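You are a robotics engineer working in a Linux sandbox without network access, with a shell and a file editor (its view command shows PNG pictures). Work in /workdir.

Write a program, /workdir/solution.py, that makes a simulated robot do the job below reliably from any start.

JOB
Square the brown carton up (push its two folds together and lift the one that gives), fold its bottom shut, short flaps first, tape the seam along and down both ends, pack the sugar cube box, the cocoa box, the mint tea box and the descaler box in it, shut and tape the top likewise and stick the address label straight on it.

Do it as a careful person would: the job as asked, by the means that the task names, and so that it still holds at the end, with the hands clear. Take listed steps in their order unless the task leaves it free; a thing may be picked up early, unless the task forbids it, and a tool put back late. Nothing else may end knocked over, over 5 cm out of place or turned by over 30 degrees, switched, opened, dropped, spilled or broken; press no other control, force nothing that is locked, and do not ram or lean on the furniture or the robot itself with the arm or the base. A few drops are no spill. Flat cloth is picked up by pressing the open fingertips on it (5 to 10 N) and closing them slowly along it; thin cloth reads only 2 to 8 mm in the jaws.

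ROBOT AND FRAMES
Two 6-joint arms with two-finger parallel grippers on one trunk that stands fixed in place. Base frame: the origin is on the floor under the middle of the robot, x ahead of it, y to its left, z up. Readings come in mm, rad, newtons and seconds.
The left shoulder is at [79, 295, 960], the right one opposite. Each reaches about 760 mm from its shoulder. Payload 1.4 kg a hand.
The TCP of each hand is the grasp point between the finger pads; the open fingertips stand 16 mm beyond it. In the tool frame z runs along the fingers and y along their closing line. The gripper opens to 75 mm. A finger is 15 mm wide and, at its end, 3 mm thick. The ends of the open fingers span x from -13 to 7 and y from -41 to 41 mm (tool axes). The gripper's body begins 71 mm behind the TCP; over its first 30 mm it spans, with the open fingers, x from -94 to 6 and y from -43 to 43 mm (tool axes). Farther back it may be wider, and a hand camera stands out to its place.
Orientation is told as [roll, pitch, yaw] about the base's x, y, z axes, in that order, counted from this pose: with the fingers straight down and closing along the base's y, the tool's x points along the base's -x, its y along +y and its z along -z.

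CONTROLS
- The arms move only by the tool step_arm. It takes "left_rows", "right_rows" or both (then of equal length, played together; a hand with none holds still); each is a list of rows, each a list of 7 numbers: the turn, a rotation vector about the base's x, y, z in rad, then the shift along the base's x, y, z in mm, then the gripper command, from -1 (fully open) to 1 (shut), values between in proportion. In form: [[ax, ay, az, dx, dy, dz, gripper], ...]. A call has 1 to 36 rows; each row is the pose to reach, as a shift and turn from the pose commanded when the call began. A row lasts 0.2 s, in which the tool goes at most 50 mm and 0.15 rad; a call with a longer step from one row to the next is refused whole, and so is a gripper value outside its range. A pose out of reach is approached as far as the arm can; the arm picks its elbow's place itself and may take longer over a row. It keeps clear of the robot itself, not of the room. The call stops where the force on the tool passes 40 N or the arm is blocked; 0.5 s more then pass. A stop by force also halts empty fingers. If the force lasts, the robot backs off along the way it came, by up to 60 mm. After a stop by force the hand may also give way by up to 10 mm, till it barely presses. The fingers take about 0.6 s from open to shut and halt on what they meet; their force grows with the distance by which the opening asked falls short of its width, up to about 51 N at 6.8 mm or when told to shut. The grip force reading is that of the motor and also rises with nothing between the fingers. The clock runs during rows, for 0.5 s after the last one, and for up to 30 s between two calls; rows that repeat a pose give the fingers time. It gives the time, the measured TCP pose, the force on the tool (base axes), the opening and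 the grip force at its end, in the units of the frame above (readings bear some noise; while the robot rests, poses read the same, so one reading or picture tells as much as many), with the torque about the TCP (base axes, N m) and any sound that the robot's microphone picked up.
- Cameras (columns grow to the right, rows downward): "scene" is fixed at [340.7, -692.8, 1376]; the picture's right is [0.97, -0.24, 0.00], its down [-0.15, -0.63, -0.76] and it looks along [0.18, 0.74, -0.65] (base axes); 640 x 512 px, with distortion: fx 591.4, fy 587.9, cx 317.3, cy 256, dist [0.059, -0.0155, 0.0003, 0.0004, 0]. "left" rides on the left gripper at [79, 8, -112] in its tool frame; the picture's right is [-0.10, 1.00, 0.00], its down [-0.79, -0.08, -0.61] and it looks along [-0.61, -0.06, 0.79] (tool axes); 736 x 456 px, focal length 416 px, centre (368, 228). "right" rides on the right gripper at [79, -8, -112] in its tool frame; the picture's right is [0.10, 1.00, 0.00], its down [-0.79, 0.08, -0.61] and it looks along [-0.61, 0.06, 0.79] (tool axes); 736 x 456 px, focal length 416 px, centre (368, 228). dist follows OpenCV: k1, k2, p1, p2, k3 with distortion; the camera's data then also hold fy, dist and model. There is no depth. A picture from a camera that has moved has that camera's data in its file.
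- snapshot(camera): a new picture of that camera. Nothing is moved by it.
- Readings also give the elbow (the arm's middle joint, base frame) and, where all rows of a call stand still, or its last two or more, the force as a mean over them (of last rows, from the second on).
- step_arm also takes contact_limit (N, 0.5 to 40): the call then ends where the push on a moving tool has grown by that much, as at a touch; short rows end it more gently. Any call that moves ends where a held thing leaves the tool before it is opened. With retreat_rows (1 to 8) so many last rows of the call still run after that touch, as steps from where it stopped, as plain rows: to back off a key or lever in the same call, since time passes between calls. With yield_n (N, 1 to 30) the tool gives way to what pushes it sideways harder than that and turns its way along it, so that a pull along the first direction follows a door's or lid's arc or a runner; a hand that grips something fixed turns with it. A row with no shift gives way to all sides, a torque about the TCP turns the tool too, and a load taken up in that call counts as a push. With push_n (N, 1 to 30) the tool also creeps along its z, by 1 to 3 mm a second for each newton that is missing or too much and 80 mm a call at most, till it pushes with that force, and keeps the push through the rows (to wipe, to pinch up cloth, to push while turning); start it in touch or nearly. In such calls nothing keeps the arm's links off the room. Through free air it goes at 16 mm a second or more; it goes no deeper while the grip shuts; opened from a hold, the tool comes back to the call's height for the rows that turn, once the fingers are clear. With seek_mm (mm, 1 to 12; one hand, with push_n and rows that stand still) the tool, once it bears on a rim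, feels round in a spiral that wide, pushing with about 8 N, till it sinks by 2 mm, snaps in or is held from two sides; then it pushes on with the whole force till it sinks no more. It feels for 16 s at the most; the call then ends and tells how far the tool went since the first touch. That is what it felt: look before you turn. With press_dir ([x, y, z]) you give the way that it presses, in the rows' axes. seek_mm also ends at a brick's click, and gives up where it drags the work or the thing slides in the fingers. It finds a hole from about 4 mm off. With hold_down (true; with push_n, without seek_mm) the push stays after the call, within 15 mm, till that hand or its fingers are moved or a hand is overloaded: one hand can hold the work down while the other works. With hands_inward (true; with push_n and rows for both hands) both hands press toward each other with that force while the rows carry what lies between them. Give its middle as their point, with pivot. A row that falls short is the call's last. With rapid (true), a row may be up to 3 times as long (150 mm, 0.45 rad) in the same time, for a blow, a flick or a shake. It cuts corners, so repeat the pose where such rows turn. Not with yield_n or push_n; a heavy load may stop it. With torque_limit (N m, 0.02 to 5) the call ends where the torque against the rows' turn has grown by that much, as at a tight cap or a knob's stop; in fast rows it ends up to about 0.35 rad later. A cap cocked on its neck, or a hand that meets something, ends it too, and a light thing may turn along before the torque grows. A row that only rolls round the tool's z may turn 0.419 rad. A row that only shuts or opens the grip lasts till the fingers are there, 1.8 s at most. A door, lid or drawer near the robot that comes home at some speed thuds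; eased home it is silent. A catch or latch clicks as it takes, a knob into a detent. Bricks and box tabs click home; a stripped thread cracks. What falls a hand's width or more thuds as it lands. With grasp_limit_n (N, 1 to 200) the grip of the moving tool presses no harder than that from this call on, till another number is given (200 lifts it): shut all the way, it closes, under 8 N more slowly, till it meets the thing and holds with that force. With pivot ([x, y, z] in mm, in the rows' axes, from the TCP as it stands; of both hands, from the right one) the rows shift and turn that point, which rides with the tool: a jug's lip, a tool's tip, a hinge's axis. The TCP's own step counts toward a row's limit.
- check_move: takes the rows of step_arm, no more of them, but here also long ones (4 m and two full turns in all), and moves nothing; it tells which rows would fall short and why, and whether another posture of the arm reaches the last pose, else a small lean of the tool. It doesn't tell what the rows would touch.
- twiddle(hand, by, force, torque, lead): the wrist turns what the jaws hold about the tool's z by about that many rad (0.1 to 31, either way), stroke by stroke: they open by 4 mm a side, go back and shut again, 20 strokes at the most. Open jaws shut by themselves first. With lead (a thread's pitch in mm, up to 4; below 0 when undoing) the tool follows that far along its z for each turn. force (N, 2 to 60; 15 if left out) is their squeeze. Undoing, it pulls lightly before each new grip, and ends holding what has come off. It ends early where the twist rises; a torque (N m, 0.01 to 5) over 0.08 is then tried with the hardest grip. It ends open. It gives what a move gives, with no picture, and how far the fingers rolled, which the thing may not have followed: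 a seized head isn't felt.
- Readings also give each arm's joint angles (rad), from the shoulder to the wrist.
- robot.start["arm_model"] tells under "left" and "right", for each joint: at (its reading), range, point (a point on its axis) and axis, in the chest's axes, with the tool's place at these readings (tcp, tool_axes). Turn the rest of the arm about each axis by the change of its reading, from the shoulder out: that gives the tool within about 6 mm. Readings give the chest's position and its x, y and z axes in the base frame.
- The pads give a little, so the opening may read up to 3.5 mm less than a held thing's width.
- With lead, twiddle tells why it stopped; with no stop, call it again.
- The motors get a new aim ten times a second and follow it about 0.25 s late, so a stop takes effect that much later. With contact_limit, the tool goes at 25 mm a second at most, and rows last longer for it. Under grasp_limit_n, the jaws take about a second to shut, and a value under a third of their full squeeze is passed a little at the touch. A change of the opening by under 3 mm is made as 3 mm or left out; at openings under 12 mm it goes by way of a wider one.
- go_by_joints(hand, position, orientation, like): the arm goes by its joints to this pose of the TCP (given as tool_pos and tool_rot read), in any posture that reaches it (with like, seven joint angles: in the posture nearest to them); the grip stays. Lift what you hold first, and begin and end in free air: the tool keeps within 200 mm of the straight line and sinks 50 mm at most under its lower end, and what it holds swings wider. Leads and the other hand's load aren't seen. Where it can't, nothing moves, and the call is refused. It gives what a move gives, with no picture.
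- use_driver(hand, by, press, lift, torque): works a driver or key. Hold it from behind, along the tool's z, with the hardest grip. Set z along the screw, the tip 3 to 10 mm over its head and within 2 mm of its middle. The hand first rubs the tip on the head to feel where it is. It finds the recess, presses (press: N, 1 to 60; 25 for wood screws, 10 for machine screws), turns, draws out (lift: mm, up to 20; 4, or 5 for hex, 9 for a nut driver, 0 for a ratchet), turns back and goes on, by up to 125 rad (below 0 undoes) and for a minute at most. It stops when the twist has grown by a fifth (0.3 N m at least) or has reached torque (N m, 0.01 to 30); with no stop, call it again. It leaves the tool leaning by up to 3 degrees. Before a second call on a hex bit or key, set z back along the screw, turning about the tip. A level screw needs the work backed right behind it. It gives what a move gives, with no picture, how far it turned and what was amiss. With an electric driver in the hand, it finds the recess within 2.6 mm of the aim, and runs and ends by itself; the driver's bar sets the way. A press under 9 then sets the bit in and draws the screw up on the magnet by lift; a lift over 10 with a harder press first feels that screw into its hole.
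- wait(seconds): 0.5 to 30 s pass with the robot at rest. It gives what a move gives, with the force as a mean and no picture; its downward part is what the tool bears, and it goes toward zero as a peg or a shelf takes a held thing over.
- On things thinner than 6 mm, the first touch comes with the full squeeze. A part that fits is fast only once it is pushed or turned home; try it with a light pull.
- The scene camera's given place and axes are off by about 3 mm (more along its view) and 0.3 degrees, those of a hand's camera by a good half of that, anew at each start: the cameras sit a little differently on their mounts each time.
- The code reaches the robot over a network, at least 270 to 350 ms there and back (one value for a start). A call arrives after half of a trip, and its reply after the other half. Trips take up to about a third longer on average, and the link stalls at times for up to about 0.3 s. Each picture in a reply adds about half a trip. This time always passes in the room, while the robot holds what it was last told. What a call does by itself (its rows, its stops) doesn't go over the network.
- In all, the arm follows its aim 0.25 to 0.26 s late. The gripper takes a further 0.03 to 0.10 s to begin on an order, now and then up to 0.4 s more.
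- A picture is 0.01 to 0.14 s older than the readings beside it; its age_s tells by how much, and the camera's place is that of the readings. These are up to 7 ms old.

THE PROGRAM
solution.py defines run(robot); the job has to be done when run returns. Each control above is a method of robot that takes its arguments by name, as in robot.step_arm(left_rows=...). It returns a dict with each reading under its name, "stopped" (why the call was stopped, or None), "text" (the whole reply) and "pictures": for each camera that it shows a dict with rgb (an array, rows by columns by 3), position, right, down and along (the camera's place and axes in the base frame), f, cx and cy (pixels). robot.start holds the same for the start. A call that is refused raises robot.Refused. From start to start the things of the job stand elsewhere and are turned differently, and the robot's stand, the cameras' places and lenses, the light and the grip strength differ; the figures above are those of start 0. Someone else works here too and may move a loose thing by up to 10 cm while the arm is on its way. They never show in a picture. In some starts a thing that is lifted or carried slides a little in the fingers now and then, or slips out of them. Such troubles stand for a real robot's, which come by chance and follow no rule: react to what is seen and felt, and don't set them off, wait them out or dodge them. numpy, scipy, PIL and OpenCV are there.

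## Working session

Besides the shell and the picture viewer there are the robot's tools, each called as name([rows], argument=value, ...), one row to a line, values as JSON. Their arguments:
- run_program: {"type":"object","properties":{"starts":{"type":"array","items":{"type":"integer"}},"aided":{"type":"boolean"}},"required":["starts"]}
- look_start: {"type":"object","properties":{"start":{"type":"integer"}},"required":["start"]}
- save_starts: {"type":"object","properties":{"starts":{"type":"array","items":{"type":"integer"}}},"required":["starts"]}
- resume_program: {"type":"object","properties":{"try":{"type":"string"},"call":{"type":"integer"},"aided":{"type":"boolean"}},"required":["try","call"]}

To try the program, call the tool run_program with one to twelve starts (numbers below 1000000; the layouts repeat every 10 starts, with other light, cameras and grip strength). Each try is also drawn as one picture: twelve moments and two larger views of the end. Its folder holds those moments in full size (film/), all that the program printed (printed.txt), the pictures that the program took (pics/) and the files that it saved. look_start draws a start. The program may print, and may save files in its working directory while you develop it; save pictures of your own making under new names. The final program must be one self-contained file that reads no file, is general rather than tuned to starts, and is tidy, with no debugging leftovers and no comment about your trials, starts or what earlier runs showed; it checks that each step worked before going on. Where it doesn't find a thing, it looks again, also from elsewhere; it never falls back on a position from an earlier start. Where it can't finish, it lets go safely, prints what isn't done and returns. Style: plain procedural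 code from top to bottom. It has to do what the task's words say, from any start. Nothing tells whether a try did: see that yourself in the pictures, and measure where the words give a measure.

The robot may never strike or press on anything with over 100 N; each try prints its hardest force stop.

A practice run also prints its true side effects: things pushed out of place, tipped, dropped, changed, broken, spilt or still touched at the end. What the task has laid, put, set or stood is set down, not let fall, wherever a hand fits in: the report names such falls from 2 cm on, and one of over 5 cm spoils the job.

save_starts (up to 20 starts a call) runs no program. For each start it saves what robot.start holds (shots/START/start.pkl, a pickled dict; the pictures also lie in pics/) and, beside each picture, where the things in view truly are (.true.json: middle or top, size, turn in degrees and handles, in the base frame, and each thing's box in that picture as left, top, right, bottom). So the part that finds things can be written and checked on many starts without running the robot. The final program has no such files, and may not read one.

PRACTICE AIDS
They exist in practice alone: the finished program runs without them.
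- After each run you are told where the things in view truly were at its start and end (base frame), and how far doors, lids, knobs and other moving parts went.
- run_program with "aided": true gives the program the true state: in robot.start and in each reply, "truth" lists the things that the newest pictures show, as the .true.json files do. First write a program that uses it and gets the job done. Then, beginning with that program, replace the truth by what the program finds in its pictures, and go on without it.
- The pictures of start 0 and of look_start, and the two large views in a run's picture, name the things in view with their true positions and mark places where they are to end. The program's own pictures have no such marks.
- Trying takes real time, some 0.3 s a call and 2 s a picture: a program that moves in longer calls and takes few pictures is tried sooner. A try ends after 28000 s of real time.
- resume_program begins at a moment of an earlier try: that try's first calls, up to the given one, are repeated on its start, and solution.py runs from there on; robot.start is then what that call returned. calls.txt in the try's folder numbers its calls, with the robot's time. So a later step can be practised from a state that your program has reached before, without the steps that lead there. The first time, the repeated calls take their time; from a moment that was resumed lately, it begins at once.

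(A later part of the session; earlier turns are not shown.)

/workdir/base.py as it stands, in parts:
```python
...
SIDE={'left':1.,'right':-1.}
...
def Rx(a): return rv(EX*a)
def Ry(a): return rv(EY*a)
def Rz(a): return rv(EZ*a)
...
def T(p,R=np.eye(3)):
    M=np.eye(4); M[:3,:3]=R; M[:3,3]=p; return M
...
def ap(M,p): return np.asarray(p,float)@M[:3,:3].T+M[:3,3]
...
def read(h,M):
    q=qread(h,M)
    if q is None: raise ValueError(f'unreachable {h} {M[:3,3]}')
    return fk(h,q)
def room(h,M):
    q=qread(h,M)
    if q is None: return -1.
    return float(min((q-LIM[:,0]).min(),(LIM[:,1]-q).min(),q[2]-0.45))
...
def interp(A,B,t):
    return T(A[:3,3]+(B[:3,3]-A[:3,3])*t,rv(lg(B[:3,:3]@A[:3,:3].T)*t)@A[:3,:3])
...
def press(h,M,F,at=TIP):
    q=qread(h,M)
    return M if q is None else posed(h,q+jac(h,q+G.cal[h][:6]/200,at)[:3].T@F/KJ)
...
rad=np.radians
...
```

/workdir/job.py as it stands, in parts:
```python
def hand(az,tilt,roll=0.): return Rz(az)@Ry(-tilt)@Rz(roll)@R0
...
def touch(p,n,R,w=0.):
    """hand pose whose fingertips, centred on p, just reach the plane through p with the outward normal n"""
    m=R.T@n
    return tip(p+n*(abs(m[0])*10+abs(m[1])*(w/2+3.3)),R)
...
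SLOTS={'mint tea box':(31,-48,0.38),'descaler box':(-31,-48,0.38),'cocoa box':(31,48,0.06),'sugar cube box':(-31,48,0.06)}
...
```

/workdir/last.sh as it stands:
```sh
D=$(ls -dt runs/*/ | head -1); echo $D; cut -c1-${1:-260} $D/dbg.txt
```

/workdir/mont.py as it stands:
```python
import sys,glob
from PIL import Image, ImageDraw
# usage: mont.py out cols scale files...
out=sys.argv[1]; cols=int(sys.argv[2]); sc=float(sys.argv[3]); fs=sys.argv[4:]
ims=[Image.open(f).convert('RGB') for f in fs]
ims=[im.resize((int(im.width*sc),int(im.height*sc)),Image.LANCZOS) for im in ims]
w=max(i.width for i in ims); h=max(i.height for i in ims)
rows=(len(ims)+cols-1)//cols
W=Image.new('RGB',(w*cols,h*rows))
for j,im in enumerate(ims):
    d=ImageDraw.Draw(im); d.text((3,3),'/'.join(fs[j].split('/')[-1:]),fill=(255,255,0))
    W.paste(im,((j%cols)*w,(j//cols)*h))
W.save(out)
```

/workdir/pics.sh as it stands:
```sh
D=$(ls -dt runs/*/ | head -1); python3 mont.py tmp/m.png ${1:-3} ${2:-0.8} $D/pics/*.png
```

```bash
cd /workdir && sh last.sh 170 | sed 's/u \[.*skew.*//'; sh pics.sh 5 0.6
```

```text
runs/079_start2/
travel left 2 lack 0
#603 t=1410.1 L [441.8 -98.  930.5] e=[-1.4 -1.   2.7] r=[-0.4 -0.1 -0.2] F=[-1.3  1.5  1.9] w=0.3/54.3; 
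   settled 2 ('left', array([ 0.2,  1. , -1.6]))
   TRUE  mid [ 497.9 -104.   802.2] 
   LABEL (array([-36.7,  -7.3,  93.8]), np.float64(-0.6), 35, [866.0, 926.0])
#608 t=1416.2 L [443.4 -96.2 916.4] e=[ 1.5 -0.5  4.6] r=[-0.4 -0.4 -0.1] F=[-0.1 -1.1  2.5] w=0.3/54.0; 
   TRUE  mid [ 497.9 -104.   802.2] 
   LABEL (array([-36.6,  -8.7,  84.8]), np.float64(-0.6), 34, [858.0, 917.0])
#610 t=1418.5 L [440.8 -90.8 904.5] e=[2.9 0.8 4.7] r=[-0.2 -0.4  0.3] F=[-0.3 -1.   3.1] w=0.3/53.8; 
   TRUE  mid [ 497.9 -104.   802.2] 
   LABEL (array([-34.5,  -5.2,  77.8]), np.float64(0.4), 28, [855.0, 905.0])
#612 t=1420.8 L [436.8 -88.  889.4] e=[2.1 0.3 4.6] r=[-0.2 -0.4  0.2] F=[ 0.6 -0.3  2.5] w=0.3/54.6; 
   TRUE  mid [ 497.9 -104.   802.2] 
   LABEL (array([-33.8,  -4.5,  69.8]), np.float64(0.4), 19, [855.0, 890.0])
#614 t=1423.1 L [435.2 -87.3 876.8] e=[ 2.  -0.4  5.1] r=[-0.2 -0.4  0.2] F=[-0.2 -0.7  2. ] w=0.3/53.7; 
   TRUE  mid [ 497.9 -104.   802.2] 
   LABEL (array([-33.1,  -3.8,  63.8]), np.float64(0.4), 10, [855.0, 877.0])
#616 t=1425.0 L [435.  -86.7 868.7] e=[ 2.  -0.1  4. ] r=[-0.1 -0.3  0.2] F=[0.7 0.  1.4] w=0.3/54.2; 
   TRUE  mid [ 497.9 -104.   802.2] 
   LABEL (array([-33.1,  -3.8,  59.8]), np.float64(0.4), 2, [855.0, 869.0])
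   settled 2 ('left', array([ 0.8, -0.7,  2.9]))
#621 t=1430.8 L [433.5 -87.5 867.1] e=[ 3.1 -4.  13.4] r=[-1.9 -1.9  0. ] F=[-0.5 -0.4  3.4] w=0.3/54.0; 
   TRUE  mid [ 497.9 -104.   802.1] 
   LABEL (array([-33.1,  -3.8,  58.9]), np.float64(0.4), 0, [855.0, 868.0])
travel right 0 lack 0
#624 t=1437.8 R [ 483.1 -146.2  881.9] e=[-1.3  1.   0.4] r=[-0.1  0.2  0.4] F=[ 0.5 -0.4  1.8] w=29.4/0.0; 
   settled 1 ('right', array([ 0.3, -0.2, -0.5]))
#626 t=1441.6 R [ 481.4 -149.2  868.3] e=[14.3  7.7 21.1] r=[ 2.4 -4.2  0.4] F=[-2.6 -0.3  6.2] w=29.4/0.0; 
   TRUE  mid [ 498.  -103.8  802.1] 
   LABEL (array([-33.3,  -3.9,  58.9]), np.float64(0.5), 0, [855.0, 868.0])
#628 t=1443.7 L [433.2 -87.  865.3] e=[ 2.8 -3.5 11.7] r=[-1.7 -1.5  0. ] F=[0.1 0.7 2.4] w=8.1/0.0; 
   TRUE  mid [ 498.  -103.8  802.1] 
   LABEL (array([-33.4,  -2.5,  56.9]), np.float64(0.5), 0, [855.0, 863.0])
#630 t=1446.1 L [428.9 -80.9 867.2] e=[ 3.  -1.4  2.4] r=[-0.3 -0.3  0.2] F=[ 3.1 -1.2 -1.9] w=8.4/0.1; 
   TRUE  mid [ 498.  -103.8  802.1] 
   LABEL (array([-33.4,  -2.5,  54.9]), np.float64(0.5), 0, [855.0, 860.0])
#632 t=1448.4 L [418.1 -69.8 867.3] e=[ 2.7 -0.9  1. ] r=[-0.1 -0.2  0. ] F=[ 3.1 -2.5 -1.7] w=8.4/0.2; 
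   TRUE  mid [ 498.  -103.8  802.1] 
   LABEL (array([-33.4,  -2.5,  54.9]), np.float64(0.5), 0, [855.0, 859.0])
#634 t=1451.1 L [402.6 -55.4 867.6] e=[ 1.2 -0.8 -0.7] r=[0.  0.1 0.1] F=[ 3.  -1.1 -2.5] w=8.4/0.1; 
   TRUE  mid [ 498.  -103.8  802.1] 
   LABEL (array([-33.4,  -2.5,  54.9]), np.float64(0.5), 0, [855.0, 858.0])
#636 t=1453.4 L [383.5 -36.1 908.3] e=[-0.2  0.7 -5.4] r=[ 0.5  1.  -0.1] F=[ 3.5 -5.  -5.2] w=8.4/0.1; 
#637 t=1456.0 R [ 484.8 -147.3  908.4] e=[ 0.4 -0.  -3. ] r=[ 0.2  0.5 -0.3] F=[-2.6  0.7 -2.3] w=29.4/0.1; 
travel left 0 lack 0
travel right 0 lack 0
   TRUE  mid [ 498.  -103.8  802.1] 
   LABEL (array([-33.4,  -2.5,  53.9]), np.float64(0.5), 0, [855.0, 857.0])
```

View /workdir/tmp/m.png

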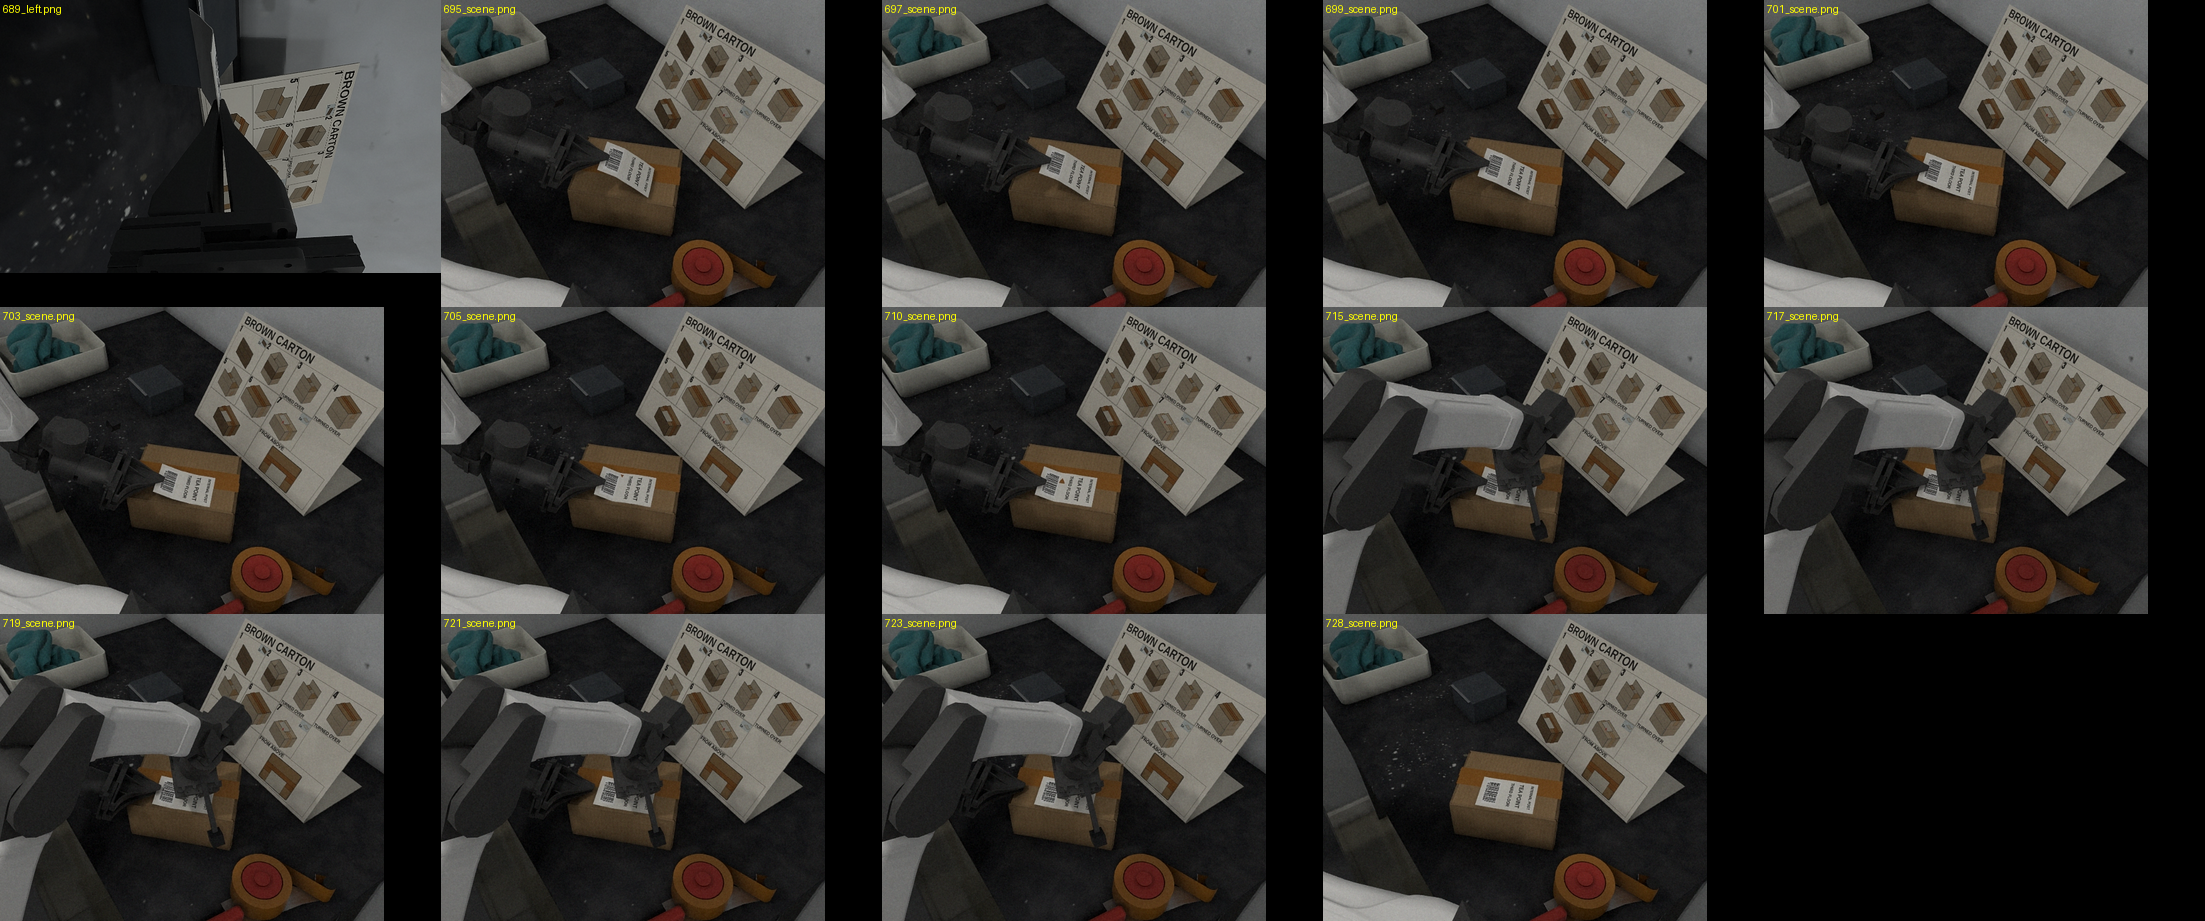

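```bash
cd /workdir && cat > t.py <<'E'
exec(open('base.py').read()+open('vis.py').read()+open('aid.py').read()+open('job.py').read())
def splay_m(M):
    def at(h,lean,a,F=0.,off=0.,r=64):
        a=rad(a); s=SIDE[h]; e=np.array([0,s*np.sin(a),np.cos(a)]); n=M[:3,:3]@[0,-s*np.cos(a),np.sin(a)]
        R=M[:3,:3]@Rx(s*np.interp(a,[0,1,2],[0.12,0,-0.3]))@hand(0,lean)
        return press(h,touch(ap(M,[0,s*106.6,47]+e*r)+n*(1.6+off),n,R),-n*F)
    return [max((round(min(room(h,at(h,l,*w)) for w in((0,0,16,100),(0,0,4),(30,3.2),(70,4),(120,4.8),(60,0,25))),2),round(l,1)) for l in np.arange(0,0.71,0.1)) for h in SIDE]
def short_m(M,amax=132,a0=1.26):
    def at(h,az,a,F=0.,off=0.,r=60):
        a=rad(a); s=SIDE[h]; e=np.array([0,-s*np.sin(a),np.cos(a)]); n=M[:3,:3]@[0,s*np.cos(a),np.sin(a)]
        R=M[:3,:3]@hand(-s*az,np.interp(a,[0,1.2,2.3,2.65],[1.05,0.8,0.5,0.3]))
        return press(h,touch(ap(M,[0,s*106.6,47]+e*r)+n*(1.6+off),n,R),-n*F)
    out=[]
    for h in SIDE:
        ok=[round(az,1) for az in np.arange(0.1,1.6,0.1) if min(room(h,P) for P in [at(h,az,0,0,25+76*np.sin(a0),76*np.cos(a0)-18)]+[at(h,az,b,F) for b in(0,40,80,amax) for F in(0,5)])>0.08]
        out.append((min(ok),max(ok)) if ok else None)
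    return out
def pack_m(M):
    out=[]
    for name,(x,y,tilt) in SLOTS.items():
        size=np.array([85,52,38.]); lean=0.24*np.sign(x); grasp=T([6*np.sign(y),0,size[2]/2-3],hand(0,tilt))
        def at(x,y,z,lean):
            pitch=max(0,np.interp(z,[-15,15,70],[0,0.2,0.4])-tilt)
            return M@T([x,y,z+size[2]/2+size[1]/2*abs(np.sin(lean))],Rz(-np.pi/2)@Rx(lean)@Ry(-pitch))@grasp
        out.append(round(min(room('left',P) for P in [at(0,110,108,0),at(0,0.6*y,70,0),at(x*0.9,y,15,lean),at(x,y,-12,lean),at(x,y,-48,lean)]),2))
    return out
for x,y in ((430,-50),(400,-70),(400,-85),(380,-90),(370,-105)):
    for phi in (118,130,140,150,160):
        M=T([x,y,802],Rz(rad(phi-90))); print(x,y,phi,'splay',*['%.2f/%.1f'%o for o in splay_m(M)],'short',*[o and '%.1f-%.1f'%o for o in short_m(M)],'pack',*pack_m(M),'corner',ap(M,[72,178,0])[:2])
E
python3 t.py
```

```text
430 -50 118 splay 0.20/0.7 1.02/0.7 short 0.1-1.5 0.1-1.0 pack 0.35 0.07 0.5 0.22 corner [410. 141.]
430 -50 130 splay -0.11/0.6 0.93/0.7 short 0.1-1.1 0.1-0.8 pack 0.33 0.22 0.42 0.32 corner [370.7 132.6]
430 -50 140 splay -0.15/0.0 0.88/0.7 short 0.4-1.4 0.1-0.6 pack 0.25 0.31 0.34 0.39 corner [339.9 119.6]
430 -50 150 splay -0.11/0.0 0.50/0.7 short 0.7-1.5 0.1-0.4 pack 0.14 0.36 0.26 0.46 corner [311.8 101.4]
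430 -50 160 splay -0.09/0.0 -1.00/0.7 short 0.9-1.5 0.1-0.2 pack -0.01 0.34 0.18 0.52 corner [287.4  78.5]
400 -70 118 splay 0.11/0.7 0.97/0.6 short 0.1-1.5 0.1-1.0 pack 0.44 0.26 0.5 0.3 corner [380. 121.]
400 -70 130 splay -0.13/0.3 0.96/0.6 short 0.2-1.1 0.1-0.8 pack 0.39 0.36 0.42 0.39 corner [340.7 112.6]
400 -70 140 splay -0.10/0.0 0.87/0.7 short 0.5-1.5 0.1-0.7 pack 0.32 0.43 0.35 0.46 corner [309.9  99.6]
400 -70 150 splay -0.07/0.0 0.69/0.7 short 0.8-1.5 0.1-0.5 pack 0.23 0.43 0.27 0.52 corner [281.8  81.4]
400 -70 160 splay -0.19/0.0 0.36/0.7 short 1.0-1.5 0.1-0.3 pack 0.12 0.41 0.19 0.57 corner [257.4  58.5]
400 -85 118 splay 0.05/0.7 0.98/0.6 short 0.1-1.5 0.1-1.0 pack 0.3 0.04 0.44 0.23 corner [380. 106.]
400 -85 130 splay -0.20/0.2 0.96/0.6 short 0.3-1.3 0.1-0.8 pack 0.22 0.19 0.35 0.33 corner [340.7  97.6]
400 -85 140 splay -0.15/0.0 0.86/0.7 short 0.5-1.5 0.1-0.6 pack 0.11 0.29 0.27 0.41 corner [309.9  84.6]
400 -85 150 splay -0.12/0.0 0.66/0.7 short 0.8-1.5 0.1-0.4 pack -0.08 0.29 0.18 0.47 corner [281.8  66.4]
400 -85 160 splay -0.21/0.0 0.36/0.7 short 1.0-1.5 0.1-0.2 pack -1.0 0.26 0.08 0.53 corner [257.4  43.5]
380 -90 118 splay 0.03/0.7 0.98/0.6 short 0.1-1.5 0.1-1.0 pack 0.42 0.25 0.47 0.31 corner [360. 101.]
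380 -90 130 splay -0.13/0.0 0.95/0.6 short 0.3-1.2 0.1-0.8 pack 0.34 0.35 0.39 0.4 corner [320.7  92.6]
380 -90 140 splay -0.10/0.0 0.86/0.7 short 0.6-1.5 0.1-0.7 pack 0.26 0.42 0.31 0.47 corner [289.9  79.6]
380 -90 150 splay -0.07/0.0 0.73/0.7 short 0.9-1.5 0.1-0.5 pack 0.16 0.4 0.23 0.53 corner [261.8  61.4]
380 -90 160 splay -0.28/0.0 0.47/0.7 short 1.1-1.5 0.1-0.3 pack 0.01 0.38 0.15 0.58 corner [237.4  38.5]
370 -105 118 splay -0.04/0.7 0.92/0.6 short 0.1-1.5 0.1-0.9 pack 0.34 0.18 0.43 0.29 corner [350.  86.]
370 -105 130 splay -0.15/0.0 0.94/0.6 short 0.4-1.4 0.1-0.8 pack 0.25 0.29 0.34 0.38 corner [310.7  77.6]
370 -105 140 splay -0.12/0.0 0.85/0.7 short 0.7-1.5 0.1-0.6 pack 0.14 0.35 0.26 0.45 corner [279.9  64.6]
370 -105 150 splay -0.09/0.0 0.72/0.7 short 0.9-1.5 0.1-0.5 pack -0.02 0.33 0.18 0.52 corner [251.8  46.4]
370 -105 160 splay -0.33/0.0 0.48/0.7 short 1.1-1.5 0.1-0.3 pack -1.0 0.29 0.08 0.56 corner [227.4  23.5]
```

```bash
cd /workdir && ls && wc -l *.py && cat base.py
```

```text
aid.py
an.py
base.py
cal1.py
cal2.py
cal3.py
dry.py
exp.py
job.py
last.sh
mk.sh
mont.py
pics
pics.sh
runs
shots
solution.py
start0
t.py
tmp
vis.py
zoom.py
    29 aid.py
     9 an.py
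   220 base.py
    42 cal1.py
    35 cal2.py
    28 cal3.py
    35 dry.py
    16 exp.py
   257 job.py
    13 mont.py
   782 solution.py
    29 t.py
   260 vis.py
    15 zoom.py
  1770 total
import numpy as np, cv2, pickle, time
from scipy.spatial.transform import Rotation as Rot
from scipy.optimize import least_squares
np.set_printoptions(precision=1,suppress=True,linewidth=200)
R0=np.diag([-1.,1,-1])
EX,EY,EZ=np.eye(3)
SIDE={'left':1.,'right':-1.}
LIM=np.array([[-2.583,3.019],[-1.536,2.059],[0.035,3.054],[-1.536,1.536],[0.035,3.107],[-2.059,2.059]])
def rv(v): return Rot.from_rotvec(v).as_matrix()
def lg(R): return Rot.from_matrix(R).as_rotvec()
def Rx(a): return rv(EX*a)
def Ry(a): return rv(EY*a)
def Rz(a): return rv(EZ*a)
def Rof(rpy): return Rot.from_euler('xyz',rpy).as_matrix()@R0
def rpy(R): return Rot.from_matrix(R@R0).as_euler('xyz')
def unit(v): v=np.asarray(v,float); return v/np.linalg.norm(v)
def T(p,R=np.eye(3)):
    M=np.eye(4); M[:3,:3]=R; M[:3,3]=p; return M
def inv(M): return T(-M[:3,:3].T@M[:3,3],M[:3,:3].T)
def ap(M,p): return np.asarray(p,float)@M[:3,:3].T+M[:3,3]
def fk(h,q,full=False):
    s=-SIDE[h]
    R=Rz(s*q[0]); p=np.array([60,300*SIDE[h],960.])+R@[20,0,0]; pts=[p]
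    R=R@Ry(q[1]); p=p+R@[0,0,264]; pts.append(p)
    R=R@Ry(q[2]); p=p+R@[-60,0,245]; pts.append(p)
    R=R@Ry(q[3]); p=p+R@[0,0,74]; pts.append(p)
    R=R@Rx(s*(q[4]-np.pi/2))@Rz(s*q[5])
    M=T(p+R@[44,0,166.3],R)
    return (M,pts) if full else M
def ik(h,M):
    s=-SIDE[h]; R=M[:3,:3]; W=M[:3,3]-R@[44,0,166.3]-[60,300*SIDE[h],960.]
    az=np.arctan2(W[1],W[0]); Rl=Rz(-az)@R; z=Rl[:,2]
    th=np.arctan2(z[0],z[2]); 
    if th<-0.5: th+=2*np.pi
    b=-np.arcsin(np.clip(z[1],-1,1))
    R6=(Ry(th)@Rx(b)).T@Rl; q6=np.arctan2(R6[1,0],R6[0,0])
    r=np.hypot(W[0],W[1])-20-74*np.sin(th); zz=W[2]-74*np.cos(th)
    L2=np.hypot(245,60); d=np.hypot(r,zz); c=(d*d-264**2-L2**2)/(2*264*L2)
    if abs(c)>1: return None
    e=np.arccos(c); q2=np.arctan2(r,zz)-np.arctan2(L2*np.sin(e),264+L2*np.cos(e)); q3=e+np.arctan2(60,245)
    return np.array([s*az,q2,q3,th-q2-q3,np.pi/2+s*b,s*q6])
def margin(h,M):
    q=ik(h,M)
    if q is None: return -1.
    return float(min((q-LIM[:,0]).min(),(LIM[:,1]-q).min(),q[2]-0.45))
CAM={}
for h_,s_ in SIDE.items():
    a_=unit([-0.61,-0.06*s_,0.79]); r_=np.array([-0.1*s_,1,0]); r_=unit(r_-a_*(a_@r_))
    CAM[h_]=T([79,8*s_,-112],np.c_[r_,np.cross(a_,r_),a_])
class S: pass
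G=S()
G.cal={h:np.zeros(18) for h in SIDE}; G.scene=np.zeros(6)
def dT(x): return T(x[:3],rv(np.asarray(x[3:6])/200))
def basefix(h,c): 
    o=T([60,300*SIDE[h],960.]); return o@dT(c[6:12])@inv(o)
def ikq(h,M):
    q=ik(h,M)
    if q is None: raise ValueError(f'unreachable {h} {M[:3,3]}')
    return q
def true(h,M,c=None):
    c=G.cal[h] if c is None else c
    return basefix(h,c)@fk(h,ikq(h,M)+c[:6]/200)
def posed(h,q): return basefix(h,G.cal[h])@fk(h,q+G.cal[h][:6]/200)
def qread(h,M):
    q=ik(h,inv(basefix(h,G.cal[h]))@M)
    return None if q is None else q-G.cal[h][:6]/200
def read(h,M):
    q=qread(h,M)
    if q is None: raise ValueError(f'unreachable {h} {M[:3,3]}')
    return fk(h,q)
def room(h,M):
    q=qread(h,M)
    if q is None: return -1.
    return float(min((q-LIM[:,0]).min(),(LIM[:,1]-q).min(),q[2]-0.45))
def joints(r,h): return np.delete(np.array(r[h+'_joint angles']),2)
def meas(h,r=None):
    r=r or G.last
    return T(r[h+'_tool_pos'],Rof(r[h+'_tool_rot']))
def here(h): return true(h,meas(h))
def aim(h): return G.goal[h]
TIP0=np.array([-3,0,16.])
def force(h): return np.array(G.last.get(h+'_mean force',G.last[h+'_wrist_force']))
def width(h): return G.last[h+'_gripper_width']
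LOGF=None
def log(*a):
    global LOGF
    LOGF=LOGF or open('dbg.txt','w'); print(*a,file=LOGF,flush=True)
def init(robot):
    G.robot=robot; G.last=robot.start; G.n=0; G.log=[]; G.truth={}
    if 'left_tool_pos' in G.last:
        G.cmd={}; G.goal={}; G.q={}; G.lag={}; G.trim={}; G.grip={h:-1. for h in SIDE}; G.load={h:(0,None) for h in SIDE}
        for h in SIDE: resync(h)
def save(name):
    pickle.dump({k:v for k,v in G.__dict__.items() if k not in('robot','log')},open(f'st_{name}.pkl','wb')); print('SAVED',name,'call',G.n)
def load(robot,path):
    G.__dict__.update(pickle.load(open('/workdir/runs/'+path+'.pkl','rb'))); G.robot=robot; G.log=[]
    if not hasattr(G,'goal'):
        G.goal={h:true(h,G.cmd[h]) for h in SIDE}; G.q={h:ik(h,G.cmd[h]) for h in SIDE}; G.lag={h:np.zeros(6) for h in SIDE}; G.trim={h:np.zeros(6) for h in SIDE}; G.load={h:(0,None) for h in SIDE}
def interp(A,B,t):
    return T(A[:3,3]+(B[:3,3]-A[:3,3])*t,rv(lg(B[:3,:3]@A[:3,:3].T)*t)@A[:3,:3])
def nsteps(A,B,v,w=None):
    w=w or min(0.13,v*0.005)
    return max(1,int(np.ceil(max(np.linalg.norm(B[:3,3]-A[:3,3])/v,np.linalg.norm(lg(B[:3,:3]@A[:3,:3].T))/w))))
FRIC=np.array([4,11,9,10,9,7])/1000
def command(h,M):
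    q=qread(h,M)
    if q is None: raise ValueError(f'unreachable {h} {M[:3,3]}')
    G.lag[h]=np.clip(G.lag[h]+4*(q-G.q[h]),-FRIC,FRIC); G.q[h]=q
    w,at=G.load[h]
    return fk(h,q+G.lag[h]+G.trim[h]+(jac(h,q,at)[2]*w/KJ if w else 0))
def resync(h):
    G.cmd[h]=meas(h); G.goal[h]=here(h); G.q[h]=qread(h,here(h)); G.lag[h]=np.zeros(6); G.trim[h]=np.zeros(6)
def play(paths,grips={},quiet=False,**kw):
    rows={h:[] for h in paths}; cur=dict(G.cmd); n=len(next(iter(paths.values())))
    gs={h:np.broadcast_to(grips.get(h,G.grip[h]),n) for h in paths}
    for i in range(n):
        new={h:command(h,P[i]) for h,P in paths.items()}; k=max(nsteps(cur[h],new[h],48,0.145) for h in paths)
        for h in paths: rows[h]+=[(interp(cur[h],new[h],(j+1)/k),gs[h][i]) for j in range(k)]
        cur.update(new)
    for h,P in paths.items(): G.goal[h]=P[-1]
    for i in range(0,len(next(iter(rows.values()))),36):
        args={}
        for h,P in rows.items():
            C=G.cmd[h]
            args[h+'_rows']=[[round(float(x),5) for x in list(lg(M[:3,:3]@C[:3,:3].T))+list(M[:3,3]-C[:3,3])+[g]] for M,g in P[i:i+36]]
        r=G.robot.step_arm(**args,**kw); G.n+=1; G.last=r
        extra=[l for l in r['text'].split('\n') if not l.startswith(('left_','right_','chest','clock','left joints','right joints'))]
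        short=any('short' in l or 'reach' in l for l in extra)
        if not quiet or extra:
            log(f'#{G.n} t={r["clock"]}',*[f'{h[0].upper()} {here(h)[:3,3]} e={here(h)[:3,3]-G.goal[h][:3,3]} r={np.degrees(lg(here(h)[:3,:3]@G.goal[h][:3,:3].T))} F={force(h)} w={width(h)}/{r[h+"_grasp_force"]};' for h in paths],extra or '')
        for h,P in rows.items():
            G.cmd[h],G.grip[h]=P[i:i+36][-1]
            if r['stopped'] or 'push_n' in kw or 'yield_n' in kw: resync(h)
        if r['stopped']: break
    return r
def move(v=35,w=None,hold=0,grips={},**kw):
    goals={h:kw.pop(h) for h in SIDE if h in kw}
    goals={h:(g if isinstance(g,list) else [g]) for h,g in goals.items()}
    paths={h:[] for h in goals}; cur={h:aim(h) for h in goals}
    for k in range(len(next(iter(goals.values())))):
        n=max(nsteps(cur[h],goals[h][k],v,w) for h in goals)
        for h in goals:
            paths[h]+=[interp(cur[h],goals[h][k],(i+1)/n) for i in range(n)]; cur[h]=goals[h][k]
    for h in goals:
        paths[h]+=[cur[h]]*hold
        m=min(room(h,M) for M in paths[h])
        if m<0.01: log('MARGIN',h,m,qread(h,min(paths[h],key=lambda M:room(h,M))))
    return play(paths,grips,**kw)
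def settle(*hs,tol=1.5,n=3,at=TIP0):
    for k in range(n):
        off=[h for h in hs if np.linalg.norm(ap(here(h),at)-ap(aim(h),at))>tol or np.linalg.norm(lg(here(h)[:3,:3]@aim(h)[:3,:3].T))>tol*0.012]
        if not off: break
        for h in off:
            e=G.q[h]-qread(h,here(h)); lag=np.where(abs(e)>0.003,np.sign(e)*FRIC,G.lag[h])
            G.trim[h]=np.clip(G.trim[h]+np.where(lag*G.lag[h]>0,e,e*0.5),-0.06,0.06); G.lag[h]=np.where(lag*G.lag[h]>0,G.lag[h],(lag+G.lag[h]*0)*0.6)
        play({h:[aim(h)]*2 for h in off},quiet=True)
    log('   settled',k,*[(h,ap(here(h),at)-ap(aim(h),at)) for h in hs])
def jmove(v=42,grips={},quiet=False,**goals):
    qs={h:(G.q[h],qread(h,M)) for h,M in goals.items()}
    for h,M in goals.items(): assert room(h,M)>0,(h,qs[h][1])
    n=2
    while True:
        P={h:[posed(h,a+(b-a)*i/n) for i in range(n+1)] for h,(a,b) in qs.items()}
        if max(nsteps(a,b,v,0.13) for p in P.values() for a,b in zip(p,p[1:]))==1: break
        n+=1+n//6
    return play({h:p[1:] for h,p in P.items()},grips,quiet)
def grip(h,g,n=3,**kw): return play({h:[aim(h)]*n},{h:g},**kw)
def gap(w): return 1-2*w/75
def wait(s): G.last=G.robot.wait(seconds=s); G.n+=1
def shift(M,d): return T(M[:3,3]+np.asarray(d,float),M[:3,:3])
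def snap(c):
    r=G.robot.snapshot(camera=c); G.n+=1
    p=r['pictures'][c]; G.truth={t['name']:t for t in r.get('truth',[])}
    p['raw']=T(p['position'],np.c_[p['right'],p['down'],p['along']]); p['name']=c
    if c!='scene': p['hand']=meas(c); p['mount']=inv(meas(c))@p['raw']; p['width']=width(c)
    p['pose']=campose(p)
    G.log.append(dict(n=G.n,cam=c,pic=p,truth=G.truth,hands={h:here(h) for h in SIDE},read={k:v for k,v in G.last.items() if k not in('pictures','truth')}))
    return p
def campose(p,c=None):
    h=p['name']
    if h=='scene': return p['raw']@dT(G.scene if c is None else c)
    c=G.cal[h] if c is None else c
    return true(h,p['hand'],c)@p['mount']@dT(c[12:])
def dump(): pickle.dump(G.log,open('log.pkl','wb'))
def view(h,target,az,el,dist,row=110,col=368,roll=0.):
    d=np.array([np.cos(az)*np.cos(el),np.sin(az)*np.cos(el),-np.sin(el)])
    r=np.array([-np.sin(az),np.cos(az),0]); Rc=np.c_[r,np.cross(d,r),d]@Rz(roll)
    ray=unit([(col-368)/416,(row-228)/416,1]); ax=np.cross(ray,EZ); 
    Rc=Rc@rv(unit(ax)*np.arccos(ray[2])) if np.linalg.norm(ax)>1e-6 else Rc
    return T(np.asarray(target,float)-d*dist,Rc)@inv(CAM[h])
def say(*names):
    o=[]
    for n,t in G.truth.items():
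        if any(k in n for k in names):
            n=n.replace('brown carton ','').replace(' flap','').replace('bottom','b').replace('top','t')
            o.append(f"{n}={t['now']:.0f}" if 'now' in t else f"{n}={t.get('centre',t.get('top'))},y{t.get('yaw')},t{t.get('tilt')}")
    log('   TRUE',' | '.join(sorted(o)))
KJ=np.array([80,80,80,10,10,10.])
TIP=np.array([-3,0,16.])
def tip(p,R,at=TIP): return T(np.asarray(p,float)-R@at,R)
def jac(h,q,at):
    M=fk(h,q); J=[]
    for d in np.eye(6)*1e-5:
        N=fk(h,q+d); J.append(np.r_[(ap(N,at)-ap(M,at))/1000,lg(N[:3,:3]@M[:3,:3].T)]/1e-5)
    return np.array(J).T
def press(h,M,F,at=TIP):
    q=qread(h,M)
    return M if q is None else posed(h,q+jac(h,q+G.cal[h][:6]/200,at)[:3].T@F/KJ)
def tipof(h,at=TIP): return ap(here(h),at)
def gunR(phi,lam):
    d=np.array([np.cos(phi),np.sin(phi),0]); x=-EZ*np.cos(lam)-d*np.sin(lam); y=-d*np.cos(lam)+EZ*np.sin(lam)
    return np.c_[x,y,np.cross(x,y)]
rad=np.radians
def tell(*skip):
    for n,t in G.truth.items():
        if not any(k in n for k in ('box','shirt','crate','carton','label')+skip): log('   T',{k:v for k,v in t.items() if k not in('box',)})
def anchor(h):
    M=read(h,aim(h)); G.last=G.robot.go_by_joints(hand=h,position=[float(x) for x in M[:3,3]],orientation=[float(x) for x in rpy(M[:3,:3])]); G.n+=1
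    G.cmd[h]=M; G.q[h]=qread(h,aim(h)); G.lag[h]=np.zeros(6); G.trim[h]=np.zeros(6)
    log('anchor',h,here(h)[:3,3]-aim(h)[:3,3],np.degrees(lg(here(h)[:3,:3]@aim(h)[:3,:3].T)))
```

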